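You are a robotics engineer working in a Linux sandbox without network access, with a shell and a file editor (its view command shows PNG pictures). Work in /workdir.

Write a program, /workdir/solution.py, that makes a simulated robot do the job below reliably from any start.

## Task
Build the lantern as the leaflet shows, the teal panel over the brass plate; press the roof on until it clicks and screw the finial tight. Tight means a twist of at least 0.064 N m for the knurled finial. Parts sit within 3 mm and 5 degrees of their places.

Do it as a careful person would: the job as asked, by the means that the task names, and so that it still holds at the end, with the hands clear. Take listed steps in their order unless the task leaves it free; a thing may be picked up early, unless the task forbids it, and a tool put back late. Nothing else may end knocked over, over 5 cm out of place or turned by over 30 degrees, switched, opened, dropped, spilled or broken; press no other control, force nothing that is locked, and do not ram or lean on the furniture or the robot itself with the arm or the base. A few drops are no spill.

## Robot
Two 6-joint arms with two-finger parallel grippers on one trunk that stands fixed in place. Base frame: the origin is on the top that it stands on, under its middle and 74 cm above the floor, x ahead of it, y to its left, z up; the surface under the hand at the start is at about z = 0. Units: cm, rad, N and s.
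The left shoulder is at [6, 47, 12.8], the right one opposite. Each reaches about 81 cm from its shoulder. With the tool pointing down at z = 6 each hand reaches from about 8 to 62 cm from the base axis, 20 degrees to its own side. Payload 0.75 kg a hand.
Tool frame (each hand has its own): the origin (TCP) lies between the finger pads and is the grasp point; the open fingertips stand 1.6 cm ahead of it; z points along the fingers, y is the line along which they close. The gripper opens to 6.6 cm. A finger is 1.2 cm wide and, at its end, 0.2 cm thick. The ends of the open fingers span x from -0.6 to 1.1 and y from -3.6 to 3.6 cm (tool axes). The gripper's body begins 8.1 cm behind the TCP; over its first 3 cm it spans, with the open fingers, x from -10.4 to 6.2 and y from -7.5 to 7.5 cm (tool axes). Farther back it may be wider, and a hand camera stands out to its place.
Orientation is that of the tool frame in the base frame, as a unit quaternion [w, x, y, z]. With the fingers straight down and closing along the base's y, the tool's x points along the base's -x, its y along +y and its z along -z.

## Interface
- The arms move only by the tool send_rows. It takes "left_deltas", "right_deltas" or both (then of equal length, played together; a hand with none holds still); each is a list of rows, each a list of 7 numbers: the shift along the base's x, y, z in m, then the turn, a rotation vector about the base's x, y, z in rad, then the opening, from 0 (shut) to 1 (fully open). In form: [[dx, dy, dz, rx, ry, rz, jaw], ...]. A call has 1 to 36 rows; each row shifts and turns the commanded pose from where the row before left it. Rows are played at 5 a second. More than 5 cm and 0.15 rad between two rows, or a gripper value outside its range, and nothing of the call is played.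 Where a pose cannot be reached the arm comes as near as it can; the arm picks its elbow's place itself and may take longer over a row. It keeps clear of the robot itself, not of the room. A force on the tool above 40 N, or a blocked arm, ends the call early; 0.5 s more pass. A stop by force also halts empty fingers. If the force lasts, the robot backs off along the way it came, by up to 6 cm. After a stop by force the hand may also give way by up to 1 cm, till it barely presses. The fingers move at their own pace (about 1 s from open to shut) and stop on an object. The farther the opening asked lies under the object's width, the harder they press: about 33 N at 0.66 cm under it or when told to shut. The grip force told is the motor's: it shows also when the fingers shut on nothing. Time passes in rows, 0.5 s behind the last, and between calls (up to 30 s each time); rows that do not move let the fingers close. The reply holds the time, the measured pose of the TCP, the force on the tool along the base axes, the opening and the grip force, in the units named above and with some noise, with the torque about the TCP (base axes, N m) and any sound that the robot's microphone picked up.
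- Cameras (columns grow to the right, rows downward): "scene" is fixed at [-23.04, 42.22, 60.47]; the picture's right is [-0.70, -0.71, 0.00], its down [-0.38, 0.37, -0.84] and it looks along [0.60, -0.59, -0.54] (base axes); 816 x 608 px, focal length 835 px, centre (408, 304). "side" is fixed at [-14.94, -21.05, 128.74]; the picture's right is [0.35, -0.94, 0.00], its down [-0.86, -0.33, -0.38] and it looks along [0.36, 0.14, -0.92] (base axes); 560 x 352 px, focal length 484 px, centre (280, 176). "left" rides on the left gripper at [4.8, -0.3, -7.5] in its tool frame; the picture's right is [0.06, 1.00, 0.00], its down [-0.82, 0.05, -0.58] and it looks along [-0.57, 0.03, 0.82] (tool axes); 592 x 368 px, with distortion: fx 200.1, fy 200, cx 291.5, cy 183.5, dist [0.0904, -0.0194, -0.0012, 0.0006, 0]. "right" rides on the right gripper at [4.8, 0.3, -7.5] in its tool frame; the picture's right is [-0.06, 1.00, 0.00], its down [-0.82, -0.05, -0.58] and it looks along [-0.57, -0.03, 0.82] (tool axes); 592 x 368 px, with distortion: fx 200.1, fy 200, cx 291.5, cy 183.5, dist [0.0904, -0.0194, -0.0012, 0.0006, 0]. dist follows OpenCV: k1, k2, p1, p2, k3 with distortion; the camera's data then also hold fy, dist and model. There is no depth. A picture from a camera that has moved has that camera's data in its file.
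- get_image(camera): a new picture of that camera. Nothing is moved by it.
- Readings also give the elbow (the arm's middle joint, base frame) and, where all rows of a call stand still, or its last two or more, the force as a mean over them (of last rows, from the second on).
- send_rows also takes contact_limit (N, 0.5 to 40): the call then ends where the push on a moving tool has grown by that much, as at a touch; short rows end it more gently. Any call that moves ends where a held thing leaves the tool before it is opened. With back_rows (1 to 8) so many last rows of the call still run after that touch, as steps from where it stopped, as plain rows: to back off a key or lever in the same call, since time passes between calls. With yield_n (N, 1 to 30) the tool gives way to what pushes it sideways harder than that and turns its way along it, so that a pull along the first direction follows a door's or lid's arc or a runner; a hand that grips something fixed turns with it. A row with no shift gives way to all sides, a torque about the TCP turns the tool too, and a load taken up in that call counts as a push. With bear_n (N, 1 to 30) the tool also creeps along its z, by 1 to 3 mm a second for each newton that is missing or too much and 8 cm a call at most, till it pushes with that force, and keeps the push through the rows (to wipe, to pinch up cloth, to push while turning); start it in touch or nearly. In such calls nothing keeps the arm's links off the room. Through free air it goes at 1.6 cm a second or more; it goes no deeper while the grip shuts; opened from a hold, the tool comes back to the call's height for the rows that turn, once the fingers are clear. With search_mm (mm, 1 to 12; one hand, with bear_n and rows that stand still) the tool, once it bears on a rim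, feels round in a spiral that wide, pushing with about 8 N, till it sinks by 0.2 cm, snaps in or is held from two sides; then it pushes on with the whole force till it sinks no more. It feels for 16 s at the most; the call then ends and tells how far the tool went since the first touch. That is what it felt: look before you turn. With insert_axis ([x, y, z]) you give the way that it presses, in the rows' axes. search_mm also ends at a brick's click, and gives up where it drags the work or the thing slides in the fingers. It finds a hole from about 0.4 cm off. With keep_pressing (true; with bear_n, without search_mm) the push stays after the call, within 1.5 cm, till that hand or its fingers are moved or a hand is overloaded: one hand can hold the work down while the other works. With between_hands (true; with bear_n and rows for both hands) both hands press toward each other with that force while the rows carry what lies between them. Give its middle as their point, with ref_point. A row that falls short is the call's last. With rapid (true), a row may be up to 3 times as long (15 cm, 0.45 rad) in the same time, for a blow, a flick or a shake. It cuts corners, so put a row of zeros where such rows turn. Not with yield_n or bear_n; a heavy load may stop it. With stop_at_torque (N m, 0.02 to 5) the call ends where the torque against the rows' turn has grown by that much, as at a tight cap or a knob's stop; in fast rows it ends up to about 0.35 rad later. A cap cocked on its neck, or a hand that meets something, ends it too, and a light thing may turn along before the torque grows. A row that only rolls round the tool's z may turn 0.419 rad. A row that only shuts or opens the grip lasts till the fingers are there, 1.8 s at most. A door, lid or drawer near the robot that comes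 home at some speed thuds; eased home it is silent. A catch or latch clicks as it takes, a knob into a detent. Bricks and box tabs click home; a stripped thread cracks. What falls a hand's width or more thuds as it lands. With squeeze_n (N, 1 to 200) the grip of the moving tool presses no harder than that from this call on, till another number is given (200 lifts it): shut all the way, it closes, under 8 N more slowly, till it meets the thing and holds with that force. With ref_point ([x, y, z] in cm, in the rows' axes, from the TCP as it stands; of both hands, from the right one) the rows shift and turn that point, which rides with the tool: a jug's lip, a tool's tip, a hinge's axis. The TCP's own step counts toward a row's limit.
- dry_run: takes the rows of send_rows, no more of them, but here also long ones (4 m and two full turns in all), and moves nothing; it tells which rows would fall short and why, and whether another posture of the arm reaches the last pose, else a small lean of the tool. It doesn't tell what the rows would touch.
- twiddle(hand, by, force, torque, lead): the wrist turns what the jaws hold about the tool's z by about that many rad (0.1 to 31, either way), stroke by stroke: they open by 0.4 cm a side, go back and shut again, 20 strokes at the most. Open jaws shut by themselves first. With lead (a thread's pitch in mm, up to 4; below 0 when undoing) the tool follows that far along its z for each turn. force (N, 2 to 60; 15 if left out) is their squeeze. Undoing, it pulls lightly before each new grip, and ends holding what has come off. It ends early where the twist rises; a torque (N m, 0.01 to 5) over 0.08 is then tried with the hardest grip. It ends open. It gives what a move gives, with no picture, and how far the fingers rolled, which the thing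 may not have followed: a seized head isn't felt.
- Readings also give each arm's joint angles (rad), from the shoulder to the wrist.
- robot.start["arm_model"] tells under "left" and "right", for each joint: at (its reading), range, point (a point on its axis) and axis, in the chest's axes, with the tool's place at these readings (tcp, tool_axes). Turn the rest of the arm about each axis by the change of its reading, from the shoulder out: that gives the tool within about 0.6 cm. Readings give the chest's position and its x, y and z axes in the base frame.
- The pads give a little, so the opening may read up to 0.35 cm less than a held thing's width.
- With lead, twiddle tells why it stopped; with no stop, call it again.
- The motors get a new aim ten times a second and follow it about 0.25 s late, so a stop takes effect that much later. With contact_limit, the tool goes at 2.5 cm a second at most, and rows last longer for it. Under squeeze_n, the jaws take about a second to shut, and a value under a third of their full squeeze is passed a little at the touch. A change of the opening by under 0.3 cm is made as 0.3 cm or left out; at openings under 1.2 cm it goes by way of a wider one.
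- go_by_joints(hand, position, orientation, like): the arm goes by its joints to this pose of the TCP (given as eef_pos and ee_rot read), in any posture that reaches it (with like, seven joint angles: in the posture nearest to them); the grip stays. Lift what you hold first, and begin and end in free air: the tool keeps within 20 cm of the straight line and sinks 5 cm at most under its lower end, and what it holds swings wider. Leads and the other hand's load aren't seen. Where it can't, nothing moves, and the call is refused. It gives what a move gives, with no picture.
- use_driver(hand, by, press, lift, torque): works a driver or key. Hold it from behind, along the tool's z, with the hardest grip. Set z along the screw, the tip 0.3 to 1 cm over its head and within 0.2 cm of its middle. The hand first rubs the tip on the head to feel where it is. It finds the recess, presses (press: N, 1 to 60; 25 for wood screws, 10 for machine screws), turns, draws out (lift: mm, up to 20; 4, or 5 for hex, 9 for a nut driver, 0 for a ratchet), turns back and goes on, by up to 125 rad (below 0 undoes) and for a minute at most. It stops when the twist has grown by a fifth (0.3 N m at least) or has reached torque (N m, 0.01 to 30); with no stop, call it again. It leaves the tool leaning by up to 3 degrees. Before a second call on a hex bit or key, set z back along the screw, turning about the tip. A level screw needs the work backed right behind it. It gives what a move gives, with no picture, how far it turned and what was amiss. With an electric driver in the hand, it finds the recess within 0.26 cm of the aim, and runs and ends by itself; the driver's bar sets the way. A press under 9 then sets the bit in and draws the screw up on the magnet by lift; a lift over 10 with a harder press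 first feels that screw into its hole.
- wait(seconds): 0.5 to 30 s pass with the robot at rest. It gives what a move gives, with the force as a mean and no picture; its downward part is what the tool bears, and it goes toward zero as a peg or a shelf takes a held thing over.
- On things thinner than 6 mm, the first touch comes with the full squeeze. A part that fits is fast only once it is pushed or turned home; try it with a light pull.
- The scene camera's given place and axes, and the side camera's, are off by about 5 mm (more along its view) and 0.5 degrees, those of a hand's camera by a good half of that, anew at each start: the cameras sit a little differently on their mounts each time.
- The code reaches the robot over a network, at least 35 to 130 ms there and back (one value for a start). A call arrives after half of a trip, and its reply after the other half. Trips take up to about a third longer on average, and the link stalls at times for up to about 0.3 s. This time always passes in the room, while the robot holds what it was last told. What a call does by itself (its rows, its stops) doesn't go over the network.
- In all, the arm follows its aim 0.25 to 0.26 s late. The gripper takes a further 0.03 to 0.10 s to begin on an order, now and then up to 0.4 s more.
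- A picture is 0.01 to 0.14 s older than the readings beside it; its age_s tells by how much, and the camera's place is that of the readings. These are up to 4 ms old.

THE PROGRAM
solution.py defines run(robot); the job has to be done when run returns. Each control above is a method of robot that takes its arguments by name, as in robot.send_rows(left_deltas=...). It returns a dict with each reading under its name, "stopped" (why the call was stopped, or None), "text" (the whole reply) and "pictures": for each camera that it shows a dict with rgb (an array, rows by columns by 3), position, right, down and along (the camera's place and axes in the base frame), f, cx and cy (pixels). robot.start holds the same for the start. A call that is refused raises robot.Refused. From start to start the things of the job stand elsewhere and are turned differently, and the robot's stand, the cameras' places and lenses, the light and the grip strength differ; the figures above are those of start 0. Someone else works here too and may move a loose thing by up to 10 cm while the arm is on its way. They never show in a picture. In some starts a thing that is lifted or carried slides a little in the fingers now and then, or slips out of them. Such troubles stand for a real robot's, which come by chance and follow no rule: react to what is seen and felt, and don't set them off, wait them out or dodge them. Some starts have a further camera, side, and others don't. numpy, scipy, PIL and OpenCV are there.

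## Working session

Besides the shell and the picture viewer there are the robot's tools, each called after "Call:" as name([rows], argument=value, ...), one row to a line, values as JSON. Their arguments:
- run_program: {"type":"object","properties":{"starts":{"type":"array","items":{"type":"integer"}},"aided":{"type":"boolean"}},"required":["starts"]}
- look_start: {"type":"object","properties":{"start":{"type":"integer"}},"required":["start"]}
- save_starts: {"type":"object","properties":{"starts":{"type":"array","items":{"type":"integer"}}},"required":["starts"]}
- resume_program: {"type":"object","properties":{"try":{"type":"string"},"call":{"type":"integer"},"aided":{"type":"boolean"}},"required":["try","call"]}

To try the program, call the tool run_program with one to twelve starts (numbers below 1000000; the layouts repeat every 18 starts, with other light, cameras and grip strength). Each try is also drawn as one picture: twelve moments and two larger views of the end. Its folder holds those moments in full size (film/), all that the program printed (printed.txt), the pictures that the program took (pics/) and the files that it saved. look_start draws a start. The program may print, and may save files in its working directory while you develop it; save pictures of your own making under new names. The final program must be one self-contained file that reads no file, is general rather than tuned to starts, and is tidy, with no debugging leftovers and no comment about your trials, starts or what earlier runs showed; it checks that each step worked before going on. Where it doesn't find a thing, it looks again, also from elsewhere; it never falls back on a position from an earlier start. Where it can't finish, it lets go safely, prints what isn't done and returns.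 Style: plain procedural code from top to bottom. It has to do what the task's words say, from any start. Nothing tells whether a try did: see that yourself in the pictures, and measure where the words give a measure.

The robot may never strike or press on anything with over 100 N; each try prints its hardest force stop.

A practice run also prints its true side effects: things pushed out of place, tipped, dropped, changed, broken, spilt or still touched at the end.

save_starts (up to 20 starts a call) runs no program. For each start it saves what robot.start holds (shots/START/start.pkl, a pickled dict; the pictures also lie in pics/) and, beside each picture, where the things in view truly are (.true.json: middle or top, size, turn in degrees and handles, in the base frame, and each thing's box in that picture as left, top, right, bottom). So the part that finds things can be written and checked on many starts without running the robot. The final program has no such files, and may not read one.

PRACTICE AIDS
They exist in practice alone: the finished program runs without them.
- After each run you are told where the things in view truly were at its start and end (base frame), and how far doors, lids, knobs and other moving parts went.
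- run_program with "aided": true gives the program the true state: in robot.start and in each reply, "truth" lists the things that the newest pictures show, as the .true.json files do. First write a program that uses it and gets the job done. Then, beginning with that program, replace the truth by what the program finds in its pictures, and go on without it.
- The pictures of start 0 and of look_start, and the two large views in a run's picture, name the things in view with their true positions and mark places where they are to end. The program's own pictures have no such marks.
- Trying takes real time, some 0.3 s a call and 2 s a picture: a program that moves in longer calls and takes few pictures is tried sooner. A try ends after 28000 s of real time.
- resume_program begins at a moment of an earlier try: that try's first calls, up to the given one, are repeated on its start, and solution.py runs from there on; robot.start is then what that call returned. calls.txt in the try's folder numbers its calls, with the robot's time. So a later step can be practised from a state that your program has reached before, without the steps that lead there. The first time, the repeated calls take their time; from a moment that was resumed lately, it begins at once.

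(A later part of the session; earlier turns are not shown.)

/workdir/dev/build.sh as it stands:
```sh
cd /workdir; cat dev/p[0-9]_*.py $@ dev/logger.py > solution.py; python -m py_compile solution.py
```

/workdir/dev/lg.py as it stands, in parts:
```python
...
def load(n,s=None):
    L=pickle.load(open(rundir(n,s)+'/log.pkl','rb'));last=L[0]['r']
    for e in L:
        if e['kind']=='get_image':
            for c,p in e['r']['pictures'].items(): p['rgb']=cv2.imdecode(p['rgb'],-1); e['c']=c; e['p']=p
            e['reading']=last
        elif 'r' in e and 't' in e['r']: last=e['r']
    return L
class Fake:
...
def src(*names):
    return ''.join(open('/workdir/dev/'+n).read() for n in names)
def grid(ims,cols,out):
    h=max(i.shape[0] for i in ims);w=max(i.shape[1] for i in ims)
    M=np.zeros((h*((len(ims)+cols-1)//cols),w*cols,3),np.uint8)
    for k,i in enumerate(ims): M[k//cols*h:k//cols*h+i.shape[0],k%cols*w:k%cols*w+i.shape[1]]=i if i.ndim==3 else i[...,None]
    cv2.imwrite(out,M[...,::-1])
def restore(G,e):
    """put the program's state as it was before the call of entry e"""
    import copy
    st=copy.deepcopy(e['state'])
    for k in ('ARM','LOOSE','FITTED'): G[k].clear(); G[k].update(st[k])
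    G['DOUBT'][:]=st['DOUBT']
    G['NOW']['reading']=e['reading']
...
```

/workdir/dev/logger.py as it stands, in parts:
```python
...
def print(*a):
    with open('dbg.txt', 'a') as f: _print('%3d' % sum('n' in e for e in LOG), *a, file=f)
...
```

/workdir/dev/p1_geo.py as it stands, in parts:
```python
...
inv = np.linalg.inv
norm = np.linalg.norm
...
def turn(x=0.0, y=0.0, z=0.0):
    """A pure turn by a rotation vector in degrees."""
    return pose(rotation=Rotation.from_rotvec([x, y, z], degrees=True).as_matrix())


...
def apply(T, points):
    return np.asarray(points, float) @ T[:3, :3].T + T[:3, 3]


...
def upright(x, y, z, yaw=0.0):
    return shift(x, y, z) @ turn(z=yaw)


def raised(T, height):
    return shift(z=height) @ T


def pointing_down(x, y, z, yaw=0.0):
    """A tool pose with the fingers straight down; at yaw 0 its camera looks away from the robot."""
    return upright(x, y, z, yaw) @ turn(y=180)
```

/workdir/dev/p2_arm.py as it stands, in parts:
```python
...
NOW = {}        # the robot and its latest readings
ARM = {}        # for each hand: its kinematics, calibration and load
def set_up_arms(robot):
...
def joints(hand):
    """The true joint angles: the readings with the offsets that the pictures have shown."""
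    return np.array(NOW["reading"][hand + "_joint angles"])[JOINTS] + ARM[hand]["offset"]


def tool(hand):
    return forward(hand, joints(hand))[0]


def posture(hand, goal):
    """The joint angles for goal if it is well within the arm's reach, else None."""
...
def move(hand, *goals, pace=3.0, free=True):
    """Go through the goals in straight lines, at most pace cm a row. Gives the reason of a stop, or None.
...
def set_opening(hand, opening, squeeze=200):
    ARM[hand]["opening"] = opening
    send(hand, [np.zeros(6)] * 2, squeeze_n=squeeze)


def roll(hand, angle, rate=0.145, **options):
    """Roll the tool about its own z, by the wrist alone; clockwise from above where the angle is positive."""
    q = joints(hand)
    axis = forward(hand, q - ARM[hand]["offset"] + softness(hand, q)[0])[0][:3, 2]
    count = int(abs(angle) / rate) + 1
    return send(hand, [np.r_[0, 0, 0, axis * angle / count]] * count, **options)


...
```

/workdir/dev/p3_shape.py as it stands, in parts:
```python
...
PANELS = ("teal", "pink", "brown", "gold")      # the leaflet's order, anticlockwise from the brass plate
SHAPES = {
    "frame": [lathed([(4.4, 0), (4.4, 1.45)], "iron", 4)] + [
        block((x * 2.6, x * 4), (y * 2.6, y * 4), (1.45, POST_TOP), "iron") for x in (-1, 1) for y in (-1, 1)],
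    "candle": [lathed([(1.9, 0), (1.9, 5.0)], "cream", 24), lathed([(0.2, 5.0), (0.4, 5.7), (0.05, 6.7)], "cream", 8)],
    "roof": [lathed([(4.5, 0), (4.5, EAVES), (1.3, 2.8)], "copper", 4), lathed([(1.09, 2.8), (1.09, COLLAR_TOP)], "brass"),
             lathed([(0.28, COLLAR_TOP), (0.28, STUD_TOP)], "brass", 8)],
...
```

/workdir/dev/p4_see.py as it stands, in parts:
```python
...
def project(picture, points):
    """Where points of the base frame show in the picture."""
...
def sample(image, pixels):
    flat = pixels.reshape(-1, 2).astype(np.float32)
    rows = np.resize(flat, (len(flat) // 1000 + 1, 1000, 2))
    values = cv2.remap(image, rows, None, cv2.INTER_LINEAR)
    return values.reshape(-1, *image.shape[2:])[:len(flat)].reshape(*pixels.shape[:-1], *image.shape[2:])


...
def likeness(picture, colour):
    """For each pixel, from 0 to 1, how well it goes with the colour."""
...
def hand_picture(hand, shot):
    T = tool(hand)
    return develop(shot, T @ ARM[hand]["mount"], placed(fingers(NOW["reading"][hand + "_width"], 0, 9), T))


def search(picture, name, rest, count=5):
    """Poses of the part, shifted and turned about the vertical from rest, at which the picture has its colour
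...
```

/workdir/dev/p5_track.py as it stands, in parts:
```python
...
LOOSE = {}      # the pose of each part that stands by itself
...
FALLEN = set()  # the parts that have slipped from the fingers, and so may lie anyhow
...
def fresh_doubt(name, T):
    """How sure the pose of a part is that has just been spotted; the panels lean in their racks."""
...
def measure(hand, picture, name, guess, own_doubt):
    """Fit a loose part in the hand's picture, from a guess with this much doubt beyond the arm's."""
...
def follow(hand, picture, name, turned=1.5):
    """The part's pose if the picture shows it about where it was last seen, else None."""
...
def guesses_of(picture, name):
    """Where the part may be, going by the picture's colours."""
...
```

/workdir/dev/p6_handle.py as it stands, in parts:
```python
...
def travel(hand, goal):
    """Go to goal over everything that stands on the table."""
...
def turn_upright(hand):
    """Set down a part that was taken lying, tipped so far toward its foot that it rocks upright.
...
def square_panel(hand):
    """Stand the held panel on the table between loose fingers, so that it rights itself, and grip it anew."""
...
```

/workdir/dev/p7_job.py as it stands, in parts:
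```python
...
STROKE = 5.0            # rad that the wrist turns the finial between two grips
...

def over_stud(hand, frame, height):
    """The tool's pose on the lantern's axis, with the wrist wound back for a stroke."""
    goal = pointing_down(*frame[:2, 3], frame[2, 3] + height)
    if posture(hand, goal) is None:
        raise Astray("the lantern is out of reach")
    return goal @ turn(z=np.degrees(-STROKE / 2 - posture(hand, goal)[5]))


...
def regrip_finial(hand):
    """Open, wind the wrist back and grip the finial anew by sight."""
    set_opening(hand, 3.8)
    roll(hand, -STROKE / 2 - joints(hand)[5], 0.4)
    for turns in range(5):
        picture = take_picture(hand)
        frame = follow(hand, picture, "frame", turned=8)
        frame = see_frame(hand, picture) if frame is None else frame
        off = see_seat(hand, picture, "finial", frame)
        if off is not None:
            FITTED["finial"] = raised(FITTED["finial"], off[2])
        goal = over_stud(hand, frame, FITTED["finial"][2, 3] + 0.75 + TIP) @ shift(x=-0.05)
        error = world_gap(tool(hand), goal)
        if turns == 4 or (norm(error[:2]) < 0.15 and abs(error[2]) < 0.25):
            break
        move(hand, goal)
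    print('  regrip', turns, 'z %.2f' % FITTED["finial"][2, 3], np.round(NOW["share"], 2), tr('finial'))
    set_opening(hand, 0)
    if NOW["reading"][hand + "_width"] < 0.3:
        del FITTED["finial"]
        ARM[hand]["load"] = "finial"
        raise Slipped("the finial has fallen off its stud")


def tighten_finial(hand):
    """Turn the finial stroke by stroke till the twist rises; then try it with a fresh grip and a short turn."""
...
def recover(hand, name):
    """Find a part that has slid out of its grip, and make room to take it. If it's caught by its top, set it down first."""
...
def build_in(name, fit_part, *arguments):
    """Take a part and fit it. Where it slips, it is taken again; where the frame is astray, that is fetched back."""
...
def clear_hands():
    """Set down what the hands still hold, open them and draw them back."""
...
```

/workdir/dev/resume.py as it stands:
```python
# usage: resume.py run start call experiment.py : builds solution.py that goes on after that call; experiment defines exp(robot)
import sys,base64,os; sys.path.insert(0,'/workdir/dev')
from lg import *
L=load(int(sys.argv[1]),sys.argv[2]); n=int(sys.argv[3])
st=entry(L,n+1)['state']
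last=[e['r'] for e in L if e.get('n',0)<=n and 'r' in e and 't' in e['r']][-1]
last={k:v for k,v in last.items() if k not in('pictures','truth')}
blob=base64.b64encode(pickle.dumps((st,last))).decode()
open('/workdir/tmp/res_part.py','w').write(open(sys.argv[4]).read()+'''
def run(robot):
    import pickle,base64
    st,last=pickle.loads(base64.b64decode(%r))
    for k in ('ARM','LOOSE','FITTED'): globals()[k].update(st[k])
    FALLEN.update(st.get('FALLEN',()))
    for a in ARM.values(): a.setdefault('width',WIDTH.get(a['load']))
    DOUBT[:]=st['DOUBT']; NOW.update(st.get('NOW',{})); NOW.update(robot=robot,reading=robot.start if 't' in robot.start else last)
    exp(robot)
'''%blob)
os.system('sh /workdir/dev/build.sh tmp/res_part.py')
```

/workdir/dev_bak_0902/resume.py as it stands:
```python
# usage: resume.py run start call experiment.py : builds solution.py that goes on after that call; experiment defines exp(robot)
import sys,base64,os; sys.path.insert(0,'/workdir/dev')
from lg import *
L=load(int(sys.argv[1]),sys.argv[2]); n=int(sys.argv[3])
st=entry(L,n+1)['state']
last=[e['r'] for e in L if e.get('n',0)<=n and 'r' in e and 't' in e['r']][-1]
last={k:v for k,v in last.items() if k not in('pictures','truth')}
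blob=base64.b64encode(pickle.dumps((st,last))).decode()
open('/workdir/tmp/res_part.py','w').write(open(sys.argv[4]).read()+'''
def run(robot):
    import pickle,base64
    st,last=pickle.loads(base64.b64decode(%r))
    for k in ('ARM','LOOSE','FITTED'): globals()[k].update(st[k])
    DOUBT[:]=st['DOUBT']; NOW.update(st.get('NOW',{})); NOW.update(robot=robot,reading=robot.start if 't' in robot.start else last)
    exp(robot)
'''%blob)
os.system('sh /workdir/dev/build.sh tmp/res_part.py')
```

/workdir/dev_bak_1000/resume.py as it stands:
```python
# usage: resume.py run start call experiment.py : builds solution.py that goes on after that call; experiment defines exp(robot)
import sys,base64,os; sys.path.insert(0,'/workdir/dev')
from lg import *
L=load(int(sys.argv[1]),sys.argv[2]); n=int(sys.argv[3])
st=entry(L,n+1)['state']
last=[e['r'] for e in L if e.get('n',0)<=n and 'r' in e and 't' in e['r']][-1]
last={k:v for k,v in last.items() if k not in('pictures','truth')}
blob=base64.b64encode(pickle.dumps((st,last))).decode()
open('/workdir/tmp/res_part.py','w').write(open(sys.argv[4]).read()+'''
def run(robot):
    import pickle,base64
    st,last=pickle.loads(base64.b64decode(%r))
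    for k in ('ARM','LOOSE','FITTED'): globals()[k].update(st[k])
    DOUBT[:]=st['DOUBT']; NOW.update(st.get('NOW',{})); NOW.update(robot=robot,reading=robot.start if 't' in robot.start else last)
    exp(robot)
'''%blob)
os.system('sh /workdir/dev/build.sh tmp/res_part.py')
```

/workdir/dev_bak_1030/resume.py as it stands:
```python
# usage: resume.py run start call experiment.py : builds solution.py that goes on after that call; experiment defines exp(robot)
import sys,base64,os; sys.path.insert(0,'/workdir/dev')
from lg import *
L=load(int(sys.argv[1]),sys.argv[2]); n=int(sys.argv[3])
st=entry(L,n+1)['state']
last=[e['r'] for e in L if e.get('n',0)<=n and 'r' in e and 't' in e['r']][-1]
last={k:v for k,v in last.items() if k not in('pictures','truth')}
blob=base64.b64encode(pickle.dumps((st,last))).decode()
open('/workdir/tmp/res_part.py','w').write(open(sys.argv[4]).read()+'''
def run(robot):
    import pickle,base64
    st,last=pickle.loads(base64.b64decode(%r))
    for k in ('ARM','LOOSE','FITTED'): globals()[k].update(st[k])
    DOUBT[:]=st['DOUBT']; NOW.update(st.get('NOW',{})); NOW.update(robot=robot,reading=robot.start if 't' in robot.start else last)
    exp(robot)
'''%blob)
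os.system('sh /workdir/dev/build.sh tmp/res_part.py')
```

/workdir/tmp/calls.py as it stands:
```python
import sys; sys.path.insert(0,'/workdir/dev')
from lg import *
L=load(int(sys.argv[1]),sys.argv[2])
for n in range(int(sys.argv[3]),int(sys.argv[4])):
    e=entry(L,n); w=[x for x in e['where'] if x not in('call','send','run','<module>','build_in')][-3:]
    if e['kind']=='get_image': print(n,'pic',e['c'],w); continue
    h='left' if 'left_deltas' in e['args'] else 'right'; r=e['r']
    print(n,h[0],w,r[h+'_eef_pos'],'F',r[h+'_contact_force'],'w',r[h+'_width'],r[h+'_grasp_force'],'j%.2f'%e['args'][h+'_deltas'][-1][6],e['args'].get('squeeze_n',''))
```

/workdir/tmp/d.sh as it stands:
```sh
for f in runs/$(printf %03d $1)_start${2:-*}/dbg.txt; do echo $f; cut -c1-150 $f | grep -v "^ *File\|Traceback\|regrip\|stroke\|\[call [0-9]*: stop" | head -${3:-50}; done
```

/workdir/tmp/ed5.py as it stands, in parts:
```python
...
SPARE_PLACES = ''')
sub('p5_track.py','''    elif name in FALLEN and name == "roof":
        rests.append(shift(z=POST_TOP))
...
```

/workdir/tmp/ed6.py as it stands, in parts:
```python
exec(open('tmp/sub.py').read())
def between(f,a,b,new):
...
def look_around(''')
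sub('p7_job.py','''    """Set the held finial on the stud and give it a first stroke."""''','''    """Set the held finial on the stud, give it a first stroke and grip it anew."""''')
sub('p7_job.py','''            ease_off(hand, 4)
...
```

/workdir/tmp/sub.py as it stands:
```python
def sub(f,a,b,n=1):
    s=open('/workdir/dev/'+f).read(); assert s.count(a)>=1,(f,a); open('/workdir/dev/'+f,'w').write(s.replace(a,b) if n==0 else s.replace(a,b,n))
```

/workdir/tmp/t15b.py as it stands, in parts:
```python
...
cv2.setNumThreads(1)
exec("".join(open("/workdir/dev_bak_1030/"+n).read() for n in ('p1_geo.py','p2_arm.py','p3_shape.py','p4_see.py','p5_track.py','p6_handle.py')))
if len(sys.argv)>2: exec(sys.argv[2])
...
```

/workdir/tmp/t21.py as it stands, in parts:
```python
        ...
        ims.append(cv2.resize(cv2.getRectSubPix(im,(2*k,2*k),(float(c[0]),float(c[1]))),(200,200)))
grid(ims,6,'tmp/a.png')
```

Call:
resume_program(try="039_start48", call=269)

```text
start 48: the program ran to its end; ended at 855 s after 258 calls; force stops 0; side effects: lan finial is still touched; picture: runs/041_start48/film.png
truly, at the start (base frame, cm): lantern frame middle [27.4, -4.4, 4.8], turned 71.0 degrees; teal lantern panel middle [36.5, 24.6, 4.5], turned -88.0 degrees; pink lantern panel middle [26.3, 24.3, 4.5], turned -88.0 degrees; brown lantern panel middle [41.2, 24.7, 4.5], turned -88.0 degrees; gold lantern panel middle [31.2, 24.4, 4.5], turned -88.0 degrees; battery candle middle [27.3, -23.4, 3.9], turned -90.0 degrees; lantern roof middle [37.3, -30.3, 3.2], turned -90.0 degrees; knurled finial middle [26.8, -32.4, 2.1], turned -90.0 degrees; panel tray middle [33.9, 24.5, 0.9], turned -88.0 degrees; lantern tray middle [32.8, -29.3, 0.6],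 turned -90.0 degrees; fretwork lantern leaflet middle [59.7, -0.1, 13.3], turned -89.0 degrees; pink t-shirt middle [31.5, 50.7, 2.2], its own corners (two of the hem, then the upper outer ends) [[33.8, 45.6, 0.3], [30.9, 51.1, 0.2], [37.7, 53.9, 0.1], [20.0, 46.3, 0.2]], the middle of its top edge [28.0, 55.2, 0.2], 22% lying open
truly, at the end (base frame, cm): lantern frame middle [15.7, 3.6, 4.8], turned -4.0 degrees; teal lantern panel middle [15.5, 0.2, 5.6], turned -4.0 degrees; pink lantern panel middle [19.2, 3.4, 5.6], turned -94.0 degrees; brown lantern panel middle [15.9, 7.1, 5.6], turned -4.0 degrees; lantern roof middle [15.8, 3.6, 11.6], turned -94.0 degrees; knurled finial middle [15.8, 3.6, 15.0], turned -156.0 degrees; lantern tray middle [32.8, -29.3, 0.6], turned -90.0 degrees; panel tray middle [33.9, 24.5, 0.9], turned -88.0 degrees; fretwork lantern leaflet middle [59.7, -0.1, 13.3], turned -89.0 degrees
Trouble("the finial doesn't come tight")
real 240 s, cpu 16 s
```

```bash
cd /workdir && sh tmp/d.sh 41
```

```text
runs/041_start48/dbg.txt
 21   fallen [23.16  9.02  1.73] 109.34980699985242 13.330284491342047 0
 35 finial attempt 0 off [-0.12  0.1   0.2 ] width 2.0
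 39   tipped [ 0.08 -0.02  0.17 -0.01 -0.    0.  ] 52.5577563063506
 53 finial attempt 0 off [ 0.02 -0.05 -0.07] width 2.06
 62   hover 3 True [ 0.02 -0.06 -0.05] grip [ 0.12 -0.    1.74] 
 64   lower [ 0.02 -0.    0.14] 
    _run(_Logged(robot))
    ~~~~^^^^^^^^^^^^^^^^
    exp(robot)
    ~~~^^^^^^^
    tighten_finial(hand)
    ~~~~~~~~~~~~~~^^^^^^
    raise Trouble("the finial doesn't come tight")
<run_path>.Trouble: the finial doesn't come tight
```

```bash
cd /workdir && grep "regrip\|stroke\|heard\|lost" runs/041_start48/dbg.txt | head -30 | cut -c1-120; python tmp/calls.py 41 48 63 100 | grep -v pic | cut -c1-110 | sed "s/'//g"
```

```text
 73   regrip 2 z 13.85 [0.97 0.72] 
 75   stroke -2.02 M 0.09 w 2.06 z 16.38 left 0.60
 83   regrip 2 z 13.81 [1.   0.72] 
 85   stroke -2.02 M 0.13 w 2.06 z 16.22 left 0.56
 95   regrip 3 z 13.77 [1.   0.75] 
 97   stroke -2.02 M 0.18 w 2.06 z 16.14 left 0.52
105   regrip 2 z 13.73 [0.97 0.72] 
107   stroke -2.01 M 0.12 w 2.09 z 16.13 left 0.48
117   regrip 3 z 13.69 [0.94 0.72] 
119   stroke -2.01 M 0.1 w 2.06 z 16.22 left 0.44
127   regrip 2 z 13.68 [0.97 0.72] 
129   stroke -2.01 M 0.08 w 2.06 z 16.22 left 0.43
135   regrip 1 z 13.67 [0.94 0.72] 
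137   stroke -2.02 M 0.17 w 2.06 z 15.84 left 0.42
145   regrip 2 z 13.59 [0.96 0.72] 
147   stroke -2.02 M 0.12 w 2.06 z 15.90 left 0.34
151   regrip 0 z 13.60 [0.97 0.72] 
153   stroke 0.00 M 0.12 w 2.06 z 15.98 left 0.35
159   regrip 1 z 13.56 [0.98 0.7 ] 
161   stroke -2.00 M 0.09 w 2.06 z 15.78 left 0.31
171   regrip 3 z 13.53 [0.99 0.75] 
173   stroke -2.01 M 0.15 w 2.06 z 15.82 left 0.28
177   regrip 0 z 13.53 [0.97 0.72] 
179   stroke 0.00 M 0.15 w 2.06 z 15.90 left 0.28
187   regrip 2 z 13.43 [0.93 0.69] 
189   stroke -2.03 M 0.1 w 2.09 z 15.73 left 0.18
197   regrip 2 z 13.38 [0.97 0.73] 
199   stroke -2.02 M 0.11 w 2.06 z 15.74 left 0.13
203   regrip 0 z 13.43 [1.  0.7] 
205   stroke -0.00 M 0.15 w 2.06 z 15.76 left 0.18
63 l [lower, carry, move] [16.65, 0.26, 15.74] F [-0.9, 3.8, -3.9] w 2.06 31.2 j0.00 
65 l [exp, fit_finial, roll] [16.78, 0.25, 15.72] F [0.7, -3.6, 12.0] w 2.06 31.2 j0.00 
66 l [exp, fit_finial, ease_off] [16.68, 0.35, 15.74] F [-2.0, 13.8, -7.0] w 2.06 31.4 j0.00 
67 l [fit_finial, regrip_finial, set_opening] [16.64, 0.38, 15.75] F [-1.0, 6.1, -3.0] w 3.74 0.1 j0.58 
68 l [fit_finial, regrip_finial, roll] [16.64, 0.37, 15.76] F [-1.3, 5.8, -3.5] w 3.74 0.1 j0.58 
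70 l [fit_finial, regrip_finial, move] [16.66, 0.35, 16.02] F [-0.4, 0.3, -1.8] w 3.74 0.2 j0.58 
72 l [fit_finial, regrip_finial, move] [16.72, 0.37, 16.5] F [1.1, -6.9, 2.4] w 3.74 0.0 j0.58 
74 l [fit_finial, regrip_finial, set_opening] [16.73, 0.36, 16.51] F [1.6, -3.3, -0.2] w 2.03 31.4 j0.00
75 l [exp, tighten_finial, roll] [16.82, 0.37, 16.48] F [3.4, -9.3, 11.1] w 2.06 30.8 j0.00 
76 l [exp, tighten_finial, ease_off] [16.63, 0.54, 16.72] F [-3.0, 13.9, -7.4] w 2.06 30.8 j0.00 
77 l [tighten_finial, regrip_finial, set_opening] [16.6, 0.61, 16.9] F [-1.1, 7.4, -3.4] w 3.86 0.0 j0.5
78 l [tighten_finial, regrip_finial, roll] [16.6, 0.6, 16.91] F [-1.1, 6.6, -2.9] w 3.86 0.1 j0.58 
80 l [tighten_finial, regrip_finial, move] [16.7, 0.65, 15.75] F [-1.1, 6.3, -4.4] w 3.86 0.0 j0.58 
82 l [tighten_finial, regrip_finial, move] [16.62, 0.59, 16.38] F [2.1, -6.2, 1.3] w 3.86 0.0 j0.58 
84 l [tighten_finial, regrip_finial, set_opening] [16.63, 0.59, 16.39] F [0.5, -0.5, -0.5] w 2.06 31.2 j
85 l [exp, tighten_finial, roll] [16.81, 0.61, 16.31] F [3.8, -8.8, 14.3] w 2.06 30.7 j0.00 
86 l [exp, tighten_finial, ease_off] [16.64, 0.74, 16.46] F [-2.2, 14.4, -2.5] w 2.06 31.1 j0.00 
87 l [tighten_finial, regrip_finial, set_opening] [16.6, 0.78, 16.51] F [-1.9, 7.9, -3.5] w 3.77 0.0 j0.
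88 l [tighten_finial, regrip_finial, roll] [16.6, 0.77, 16.52] F [-1.1, 6.0, -2.1] w 3.77 0.1 j0.58 
90 l [tighten_finial, regrip_finial, move] [16.64, 0.83, 15.67] F [-1.0, 0.6, -3.2] w 3.77 0.0 j0.58 
92 l [tighten_finial, regrip_finial, move] [16.71, 0.77, 16.51] F [1.0, -0.5, -1.0] w 3.77 0.0 j0.58 
94 l [tighten_finial, regrip_finial, move] [16.6, 0.72, 16.21] F [2.6, -10.0, 2.5] w 3.77 0.0 j0.58 
96 l [tighten_finial, regrip_finial, set_opening] [16.62, 0.7, 16.2] F [1.9, -9.4, 3.7] w 2.06 31.1 j0.0
97 l [exp, tighten_finial, roll] [16.78, 0.77, 16.19] F [3.6, -6.6, 11.8] w 2.06 30.9 j0.00 
98 l [exp, tighten_finial, ease_off] [16.58, 0.95, 16.35] F [-2.8, 14.4, -2.0] w 2.06 30.5 j0.00 
99 l [tighten_finial, regrip_finial, set_opening] [16.58, 0.85, 16.66] F [-2.2, 8.0, -3.2] w 3.77 0.0 j0
```

```bash
cd /workdir && cat > tmp/ed7.py <<'EOF'
exec(open('tmp/sub.py').read())
sub('p7_job.py','''def over_stud(''','''def wind_back(hand, q):
    """The roll that takes the wrist from the joint angles q to the beginning of a stroke."""
    return np.sign(ARM[hand]["axes"][5][2]) * q[5] - STROKE / 2


def over_stud(''')
sub('p7_job.py','np.degrees(-STROKE / 2 - posture(hand, goal)[5])','np.degrees(wind_back(hand, posture(hand, goal)))')
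sub('p7_job.py','roll(hand, -STROKE / 2 - joints(hand)[5], 0.4)','roll(hand, wind_back(hand, joints(hand)), 0.4)')
EOF
python tmp/ed7.py; python - <<'EOF'
import sys; sys.path.insert(0,'dev')
from lg import *
L=load(33,'74'); print([L[0]['r']['arm_model'][h]['axis'][6] for h in ('left','right')])
EOF
cat > tmp/e4.py <<'EOF'
def exp(robot):
    NOW['heard']=''
    hand=build_in('finial',fit_finial)
    tighten_finial(hand)
    clear_hands()
EOF
python dev/resume.py 41 48 45 tmp/e4.py; sed -n '314,315p' runs/041_start48/calls.txt;  python tmp/calls.py 41 48 44 47
```

```text
[[0.0101, -0.0094, 0.9999], [-0.0079, -0.008, -0.9999]]
314 520.9 s get_image
315 523.6 s send_rows
44 l ['look_around', 'travel', 'move'] [22.87, 21.43, 24.1] F [1.5, -1.8, 0.7] w 6.55 0.1 j1.00 
45 pic left ['<genexpr>', 'look_around', 'take_picture']
46 l ['spot_from_above', 'travel', 'move'] [12.75, 21.8, 18.96] F [0.5, -3.6, 1.0] w 6.55 0.0 j1.00 
```

Call:
resume_program(try="041_start48", call=314)

```text
start 48: the program ran to its end; ended at 754 s after 134 calls; force stops 0; side effects: none; picture: runs/042_start48/film.png
truly, at the start (base frame, cm): lantern frame middle [27.4, -4.4, 4.8], turned 71.0 degrees; teal lantern panel middle [36.5, 24.6, 4.5], turned -88.0 degrees; pink lantern panel middle [26.3, 24.3, 4.5], turned -88.0 degrees; brown lantern panel middle [41.2, 24.7, 4.5], turned -88.0 degrees; gold lantern panel middle [31.2, 24.4, 4.5], turned -88.0 degrees; battery candle middle [27.3, -23.4, 3.9], turned -90.0 degrees; lantern roof middle [37.3, -30.3, 3.2], turned -90.0 degrees; knurled finial middle [26.8, -32.4, 2.1], turned -90.0 degrees; panel tray middle [33.9, 24.5, 0.9], turned -88.0 degrees; lantern tray middle [32.8, -29.3, 0.6], turned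 -90.0 degrees; fretwork lantern leaflet middle [59.7, -0.1, 13.3], turned -89.0 degrees; pink t-shirt middle [31.5, 50.7, 2.2], its own corners (two of the hem, then the upper outer ends) [[33.8, 45.6, 0.3], [30.9, 51.1, 0.2], [37.7, 53.9, 0.1], [20.0, 46.3, 0.2]], the middle of its top edge [28.0, 55.2, 0.2], 22% lying open
truly, at the end (base frame, cm): lantern frame middle [17.4, 0.5, 4.8], turned 34.0 degrees; teal lantern panel middle [19.3, -2.3, 5.6], turned 34.0 degrees; brown lantern panel middle [15.5, 3.4, 5.6], turned 34.0 degrees; gold lantern panel middle [14.5, -1.4, 5.6], turned -56.0 degrees; lantern roof middle [17.4, 0.6, 11.6], turned -56.0 degrees; knurled finial middle [17.4, 0.6, 14.9], turned -139.0 degrees; lantern tray middle [32.8, -29.3, 0.6], turned -90.0 degrees; panel tray middle [33.9, 24.5, 0.9], turned -88.0 degrees; pink t-shirt middle [31.5, 50.7, 2.2], its own corners (two of the hem, then the upper outer ends) [[33.8, 45.6, 0.3], [30.9, 51.1, 0.2], [37.7, 53.9, 0.1], [20.0, 46.3, 0.2]], the middle of its top edge [28.0, 55.2, 0.2], 22% lying open; fretwork lantern leaflet middle [59.7, -0.1, 13.3], turned -89.0 degrees
real 164 s, cpu 21 s
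```

```bash
cd /workdir && sh tmp/d.sh 42; grep "stroke" runs/042_start48/dbg.txt | cut -c1-60
```

```text
runs/042_start48/dbg.txt
 48 finial attempt 0 off [-0.01 -0.06 -0.03] width 2.06
 53   hover 1 True [-0.04 -0.04 -0.17] grip [ 0.09 -0.02  2.48] 
 55   lower [ 0.02 -0.04  0.24] 
126    [call 126 send_rows stopped: stopped in row 22 (left hand): the torque grew by the amount asked; the commanded pose is now the measured one]
131    [call 131 send_rows stopped: stopped in row 4 (left hand): the torque grew by the amount asked; the commanded pose is now the measured one]
 68   stroke -4.99 M 0.02 w 2.06 z 15.80 left 0.46
 78   stroke -4.99 M 0.02 w 2.09 z 15.70 left 0.40
 88   stroke -4.99 M 0.04 w 2.06 z 15.53 left 0.33
 96   stroke -4.99 M 0.06 w 2.06 z 15.63 left 0.24
106   stroke -4.99 M 0.04 w 2.09 z 15.36 left 0.15
114   stroke -4.99 M 0.04 w 2.06 z 15.48 left 0.10
126   stroke -2.98 M -0.03 w 2.06 z 15.63 left -0.06
131   stroke -0.10 M -0.05 w 2.06 z 15.48 left -0.11
```

```bash
cd /workdir && cat > tmp/e4.py <<'EOF'
def exp(robot):
    NOW['heard']=''; LOOSE.pop('roof')
    hand=build_in('roof',fit_roof)
    clear_hands()
EOF
python dev/resume.py 33 49 163 tmp/e4.py
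```

```text
(no output)
```

Call:
resume_program(try="033_start49", call=163)

```text
start 49: the program ran to its end; ended at 309 s after 27 calls; force stops 0; side effects: none; picture: runs/043_start49/film.png
truly, at the start (base frame, cm): lantern frame middle [27.1, 4.7, 4.8], turned 167.0 degrees; teal lantern panel middle [36.6, 26.3, 4.5], turned -82.0 degrees; pink lantern panel middle [26.4, 24.9, 4.5], turned -82.0 degrees; brown lantern panel middle [41.2, 27.0, 4.5], turned -82.0 degrees; gold lantern panel middle [31.3, 25.6, 4.5], turned -82.0 degrees; battery candle middle [27.9, -14.6, 3.9], turned -87.0 degrees; lantern roof middle [38.2, -21.1, 3.2], turned -87.0 degrees; knurled finial middle [27.8, -23.6, 2.1], turned -87.0 degrees; lantern tray middle [33.7, -20.3, 0.6], turned -87.0 degrees; panel tray middle [33.9, 26.0, 0.9], turned -82.0 degrees; fretwork lantern leaflet middle [60.9, 3.5, 13.3], turned -88.0 degrees; pink t-shirt middle [31.5, 60.7, 2.2], its own corners (two of the hem, then the upper outer ends) [[33.8, 55.6, 0.3], [30.9, 61.1, 0.2], [37.7, 63.9, 0.1], [20.0, 56.3, 0.2]], the middle of its top edge [28.0, 65.2, 0.2], 22% lying open
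truly, at the end (base frame, cm): lantern frame middle [16.9, -0.3, 4.8], turned 134.0 degrees; teal lantern panel middle [19.3, 2.1, 5.6], turned -46.0 degrees; pink lantern panel middle [14.4, 2.2, 5.6], turned 44.0 degrees; brown lantern panel middle [14.4, -2.7, 5.6], turned -46.0 degrees; gold lantern panel middle [19.3, -2.8, 5.6], turned 44.0 degrees; battery candle middle [16.8, -0.3, 5.0], turned -46.0 degrees; lantern roof middle [16.8, -0.3, 11.6], turned 44.0 degrees; knurled finial middle [27.8, -23.6, 2.1], turned -87.0 degrees; panel tray middle [33.9, 26.0, 0.9], turned -82.0 degrees; lantern tray middle [33.7, -20.3, 0.6], turned -87.0 degrees; pink t-shirt middle [31.5, 60.7, 2.2], its own corners (two of the hem, then the upper outer ends) [[33.8, 55.6, 0.3], [30.9, 61.1, 0.2], [37.7, 63.9, 0.1], [20.0, 56.3, 0.2]], the middle of its top edge [28.0, 65.2, 0.2], 22% lying open; fretwork lantern leaflet middle [60.9, 3.5, 13.3], turned -88.0 degrees
real 29 s, cpu 6 s
```

```bash
cd /workdir && sh tmp/d.sh 43
```

```text
runs/043_start49/dbg.txt
  6   fallen [22.56 -8.44  1.  ] 8.495400329302917 31.08662455293941 0
 13 roof attempt 0 off [-0.08  0.11 -0.11] width 2.07
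 16   hover 0 True [0.   0.3  0.14] grip [0.35 0.01 4.46] 
 21   lower [-0.05 -0.08  0.2 ] 
 23    [call 23: heard: snap]
 23   pressed 26 snap
```

```bash
cd /workdir && head -8 runs/033_start49/dbg.txt | cut -c1-100; cat > tmp/drop.py <<'EOF'
def drop(hand, x, y, z, yaw, lean):
    name=ARM[hand]['load']; LOOSE.pop(name,None)
    travel(hand, upright(x,y,z,yaw)@turn(y=lean)@pointing_down(0,0,0))
    ARM[hand]['load']=None; set_opening(hand,6.6); move(hand,raised(tool(hand),max(0.1,16-z))); move(hand,pointing_down(x,y,18,yaw)); set_opening(hand,0); ARM[hand]['load']=name
EOF
cat tmp/drop.py > tmp/e4.py; cat >> tmp/e4.py <<'EOF'
def exp(robot):
    NOW['heard']=''
    drop('right',24,-10,13,30,-25)
    hand=build_in('candle',fit_candle)
    clear_hands()
EOF
python tmp/calls.py 33 49 30 42 | cut -c1-100
```

```text
  9 frame attempt 0 off [-0.06 -0.07  0.07] width 1.37
 16 frame at [16.49 -0.15 -0.  ] 44.7 True
 27 candle attempt 0 off [ 0.03  0.05 -0.02] width 3.65
 32   hover 1 True [ 0.02  0.08 -0.  ] grip [0.42 0.   4.7 ] 
 34   hover 0 True [-0.04  0.05  0.24] grip [ 0.4  -0.    4.69] 
 36   lower [ 0.05 -0.05  0.05] 
 39   left candle [0.   0.03 0.07] [0.88 1.  ] 
 48 teal attempt 0 off [0.06 0.01 0.06] width 0.17
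30 pic right ['fit_candle', 'hover', 'take_picture']
31 r ['hover', 'carry', 'move'] [16.69, 0.71, 15.21] F [1.6, 7.7, 2.2] w 3.65 32.6 j0.00 
32 pic right ['fit_candle', 'hover', 'take_picture']
33 r ['fit_candle', 'carry', 'move'] [16.7, 0.54, 7.12] F [-2.0, -7.7, -2.6] w 3.65 33.5 j0.00 
34 pic right ['fit_candle', 'hover', 'take_picture']
35 r ['lower', 'carry', 'move'] [16.8, 0.63, 6.03] F [-1.7, -5.8, -1.5] w 3.65 33.6 j0.00 
36 pic right ['fit_candle', 'lower', 'take_picture']
37 r ['leave', 'let_go', 'set_opening'] [16.88, 0.61, 6.07] F [-0.5, -4.0, -0.8] w 5.05 0.1 j0.76 20
38 r ['leave', 'let_go', 'move'] [16.86, 0.72, 13.86] F [2.2, 11.8, 2.7] w 5.05 0.1 j0.76 
39 pic right ['fit_candle', 'leave', 'take_picture']
40 r ['park', 'travel', 'move'] [33.56, -29.8, 24.0] F [1.0, 0.6, -0.5] w 5.05 0.1 j0.76 
41 l ['look_around', 'travel', 'move'] [32.38, 24.03, 24.22] F [-5.2, 4.6, -6.2] w 6.55 0.1 j1.00 
```

```bash
cd /workdir && python dev/resume.py 33 49 28 tmp/e4.py
```

```text
(no output)
```

Call:
resume_program(try="033_start49", call=28)

```text
start 49: the program ran to its end; ended at 282 s after 116 calls; force stops 0; side effects: none; picture: runs/044_start49/film.png
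truly, at the start (base frame, cm): lantern frame middle [27.1, 4.7, 4.8], turned 167.0 degrees; teal lantern panel middle [36.6, 26.3, 4.5], turned -82.0 degrees; pink lantern panel middle [26.4, 24.9, 4.5], turned -82.0 degrees; brown lantern panel middle [41.2, 27.0, 4.5], turned -82.0 degrees; gold lantern panel middle [31.3, 25.6, 4.5], turned -82.0 degrees; battery candle middle [27.9, -14.6, 3.9], turned -87.0 degrees; lantern roof middle [38.2, -21.1, 3.2], turned -87.0 degrees; knurled finial middle [27.8, -23.6, 2.1], turned -87.0 degrees; lantern tray middle [33.7, -20.3, 0.6], turned -87.0 degrees; panel tray middle [33.9, 26.0, 0.9], turned -82.0 degrees; fretwork lantern leaflet middle [60.9, 3.5, 13.3], turned -88.0 degrees; pink t-shirt middle [31.5, 60.7, 2.2], its own corners (two of the hem, then the upper outer ends) [[33.8, 55.6, 0.3], [30.9, 61.1, 0.2], [37.7, 63.9, 0.1], [20.0, 56.3, 0.2]], the middle of its top edge [28.0, 65.2, 0.2], 22% lying open
truly, at the end (base frame, cm): lantern frame middle [16.8, -0.3, 4.8], turned 135.0 degrees; teal lantern panel middle [36.6, 26.3, 4.5], turned -82.0 degrees; pink lantern panel middle [26.4, 24.9, 4.5], turned -82.0 degrees; brown lantern panel middle [41.2, 27.0, 4.5], turned -82.0 degrees; gold lantern panel middle [31.3, 25.6, 4.5], turned -82.0 degrees; battery candle middle [11.0, -21.9, 3.4], turned 138.0 degrees; lantern roof middle [38.2, -21.1, 3.2], turned -87.0 degrees; knurled finial middle [27.8, -23.6, 2.1], turned -87.0 degrees; lantern tray middle [33.7, -20.3, 0.6], turned -87.0 degrees; panel tray middle [33.9, 26.0, 0.9], turned -82.0 degrees; fretwork lantern leaflet middle [60.9, 3.5, 13.3], turned -88.0 degrees
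Trouble("the candle isn't to be found")
real 173 s, cpu 81 s
```

```bash
cd /workdir && sh tmp/d.sh 44
```

```text
runs/044_start49/dbg.txt
 11   fallen [33.87 -8.85  2.65] 90.44015086654781 -62.852021214755986 0
 20 candle attempt 0 off [ 0.02  0.16 -0.1 ] width 3.65
 22    [call 22 send_rows stopped: stopped in row 18 (right hand): the held thing left the tool; the commanded pose is now the measured one]
 22    [call 22: heard: thud]
 22 the candle slipped out of the fingers
 28   fallen [ 20.08 -17.87   2.62] 97.60191735619557 9.604944972045828 0
 35 candle attempt 0 off [-0.02  0.03 -0.06] width 3.65
 39   tipped [ 0.03 -0.04  0.03 -0.   -0.    0.  ] 59.51972484570044
    _run(_Logged(robot))
    ~~~~^^^^^^^^^^^^^^^^
    exp(robot)
    ~~~^^^^^^^
    hand=build_in('candle',fit_candle)
    hand = pick_up(name)
    turn_upright(hand)
    ~~~~~~~~~~~~^^^^^^
    find(name, hand)
    ~~~~^^^^^^^^^^^^
    raise Trouble(f"the {name} isn't to be found")
<run_path>.Trouble: the candle isn't to be found
```

```bash
cd /workdir && python tmp/calls.py 44 49 41 50 | cut -c1-80; cat > tmp/t22.py <<'EOF'
import sys; sys.path.insert(0,'/workdir/dev')
from lg import *
exec(src('p1_geo.py','p2_arm.py','p3_shape.py','p4_see.py','p5_track.py'))
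run,st,name=int(sys.argv[1]),sys.argv[2],sys.argv[3]; T=upright(*eval(sys.argv[4]))
L=load(run,st); set_up_arms(Fake(load(33,'48')[0]['r'])); FALLEN.add(name); ims=[];i2=[]
for e in L:
    if e['kind']=='get_image' and e['n'] in map(int,sys.argv[5:]):
        restore(globals(),e); h=e['c']; ARM[h]['load']=None; LOOSE.pop(name,None); P=hand_picture(h,e['p'])
        c=project(P,apply(T,(0,0,2.5))); f=measure(h,P,name,T,fresh_doubt(name,T))
        g=guesses_of(P,name)
        print(e['n'],c,round(f['share'],2),round(f['shown'],2),len(g),[round(norm(G[:2,3]-T[:2,3]),1) for G in g if norm(G[:2,3]-T[:2,3])<4], 'tone',P['tones'][int(c[1]),int(c[0])] if 0<c[1]<368 and 0<c[0]<592 else '', np.median(P['tones'][max(0,int(c[1])-50):int(c[1])+50,max(0,int(c[0])-50):int(c[0])+50],axis=(0,1)))
        cut=lambda im: cv2.resize(cv2.getRectSubPix(im,(120,120),(float(c[0]),float(c[1]))),(200,200))
        ims.append(cut(e['p']['rgb'])); i2.append(cut((likeness(P,SHAPES[name][0]['colour'])*255).astype(np.uint8)))
grid(ims+i2,len(ims),'tmp/a.png')
EOF
python tmp/t22.py 44 49 candle 11,-21.9,0 45 47 49 51 63 65
```

```text
41 r ['turn_upright', 'let_go', 'set_opening'] [11.52, -20.64, 3.48] F [-1.4, -1
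42 r ['turn_upright', 'let_go', 'move'] [11.53, -20.47, 9.81] F [-0.1, 1.8, -2.1
43 r ['pick_up', 'turn_upright', 'move'] [12.76, -20.62, 10.51] F [1.3, 0.1, -1.
44 r ['look_around', 'travel', 'move'] [23.49, -20.43, 24.18] F [-2.6, -1.0, -2.
45 pic right ['<genexpr>', 'look_around', 'take_picture']
46 r ['look_around', 'travel', 'move'] [18.41, -11.26, 24.15] F [-1.5, -4.2, -4.
47 pic right ['<genexpr>', 'look_around', 'take_picture']
48 r ['look_around', 'travel', 'move'] [28.32, -12.3, 24.12] F [-3.1, -5.2, -6.1
49 pic right ['<genexpr>', 'look_around', 'take_picture']
45 [386.02  68.51] 0.34 1.0 15 [] tone [ 0.02 -0.08  5.36] [ 0.05 -0.15  5.14]
47 [359.14 -42.09] 0.0 0.0 15 [] tone  [ 0.05 -0.16  5.03]
49 [464.1  -40.87] 0.0 0.0 15 [] tone  [ 0.06 -0.15  5.17]
51 [ 375.21 -225.95] 0.0 0.0 15 [] tone  [ 0.03 -0.1   4.91]
63 [ 554.22 -137.22] 0.0 0.0 15 [] tone  [ 0.02 -0.07  4.85]
65 [392.77 -35.98] 0.0 0.0 15 [] tone  [ 0.06 -0.14  5.21]
```

View /workdir/tmp/a.png

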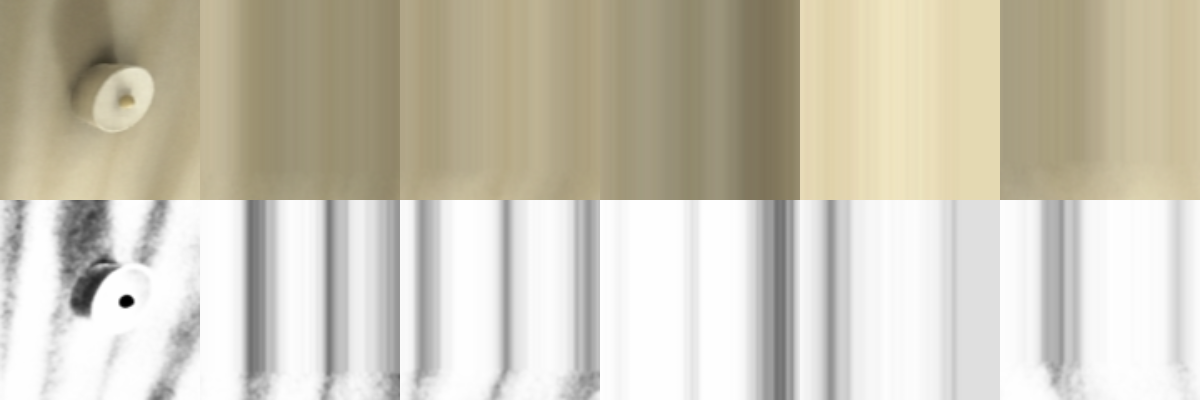

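```bash
cd /workdir && python - <<'EOF'
import glob,re
for f in sorted(glob.glob('runs/02[679]_*/dbg.txt')+glob.glob('runs/03[23]_*/dbg.txt')):
    name=None; out=[]; first=False
    for l in open(f):
        m=re.match(r'\s*\d+ (\w+) attempt',l)
        if m: name=m[1]; first=True
        m=re.search(r'hover.*grip \[\s*(\S+)\s+(\S+)\s+([-\d.]+)',l)
        if m and first:
            first=False; d=float(m[3])-{'candle':4.5,'roof':4.6,'finial':2.15}.get(name,6.7)
            if abs(d)>0.38: out.append('%s %.2f'%(name,d))
        if 'slipped' in l: out.append(name+' OUT')
    if out: print(f[5:-8],out)
print(len(glob.glob('runs/02[679]_*/dbg.txt')+glob.glob('runs/03[23]_*/dbg.txt')))
EOF
```

```text
032_start37 ['pink -0.86']
032_start46 ['brown 0.56']
032_start47 ['candle 0.66', 'pink 0.47', 'brown 0.64']
033_start48 ['finial OUT']
033_start49 ['gold 0.60', 'roof OUT']
033_start61 ['pink 0.60']
033_start72 ['teal 0.56']
38
```

```bash
cd /workdir
cat > tmp/t23.py <<'EOF'
import sys; sys.path.insert(0,'/workdir/dev')
from lg import *
exec(src('p1_geo.py','p2_arm.py','p3_shape.py','p4_see.py','p5_track.py'))
L=load(33,'49'); set_up_arms(Fake(L[0]['r'])); best={}
for k,e in enumerate(L[:-1]):
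    if e['kind']=='get_image' and 'line_up' in e['where'] and 'line_up' in L[k-1]['where'] and 'travel' in L[k-1]['where'] and e['c']=='left':
        restore(globals(),e); h=e['c']; P=hand_picture(h,e['p']); 
        name=min((n for n in PANELS if n in LOOSE),key=lambda n: abs(norm((LOOSE[n]-tool(h))[:2,3])-3.5)+9*(n in best))
        T=follow(h,P,name)
        if T is None: continue
        X,Z=np.meshgrid(np.arange(-3.5,3.5,0.04),np.arange(8.5,-0.5,-0.04)); s=np.sign((inv(T)@P['pose'])[1,3])
        best[name]=sample(e['p']['rgb'],project(P,apply(T,np.stack([X,0*X+0.15*s,Z],-1))))
grid(list(best.values()),4,'tmp/a.png'); print(list(best))
EOF
python tmp/t23.py
```

```text
Traceback (most recent call last):
  File "/workdir/tmp/t23.py", line 8, in <module>
    name=min((n for n in PANELS if n in LOOSE),key=lambda n: abs(norm((LOOSE[n]-tool(h))[:2,3])-3.5)+9*(n in best))
ValueError: min() iterable argument is empty
```

```bash
cd /workdir && sed -i "s/ and e\['c'\]=='left':/ and e['c']=='left' and e['n']>40:/" tmp/t23.py && python tmp/t23.py
```

```text
['teal', 'pink', 'brown', 'gold']
```

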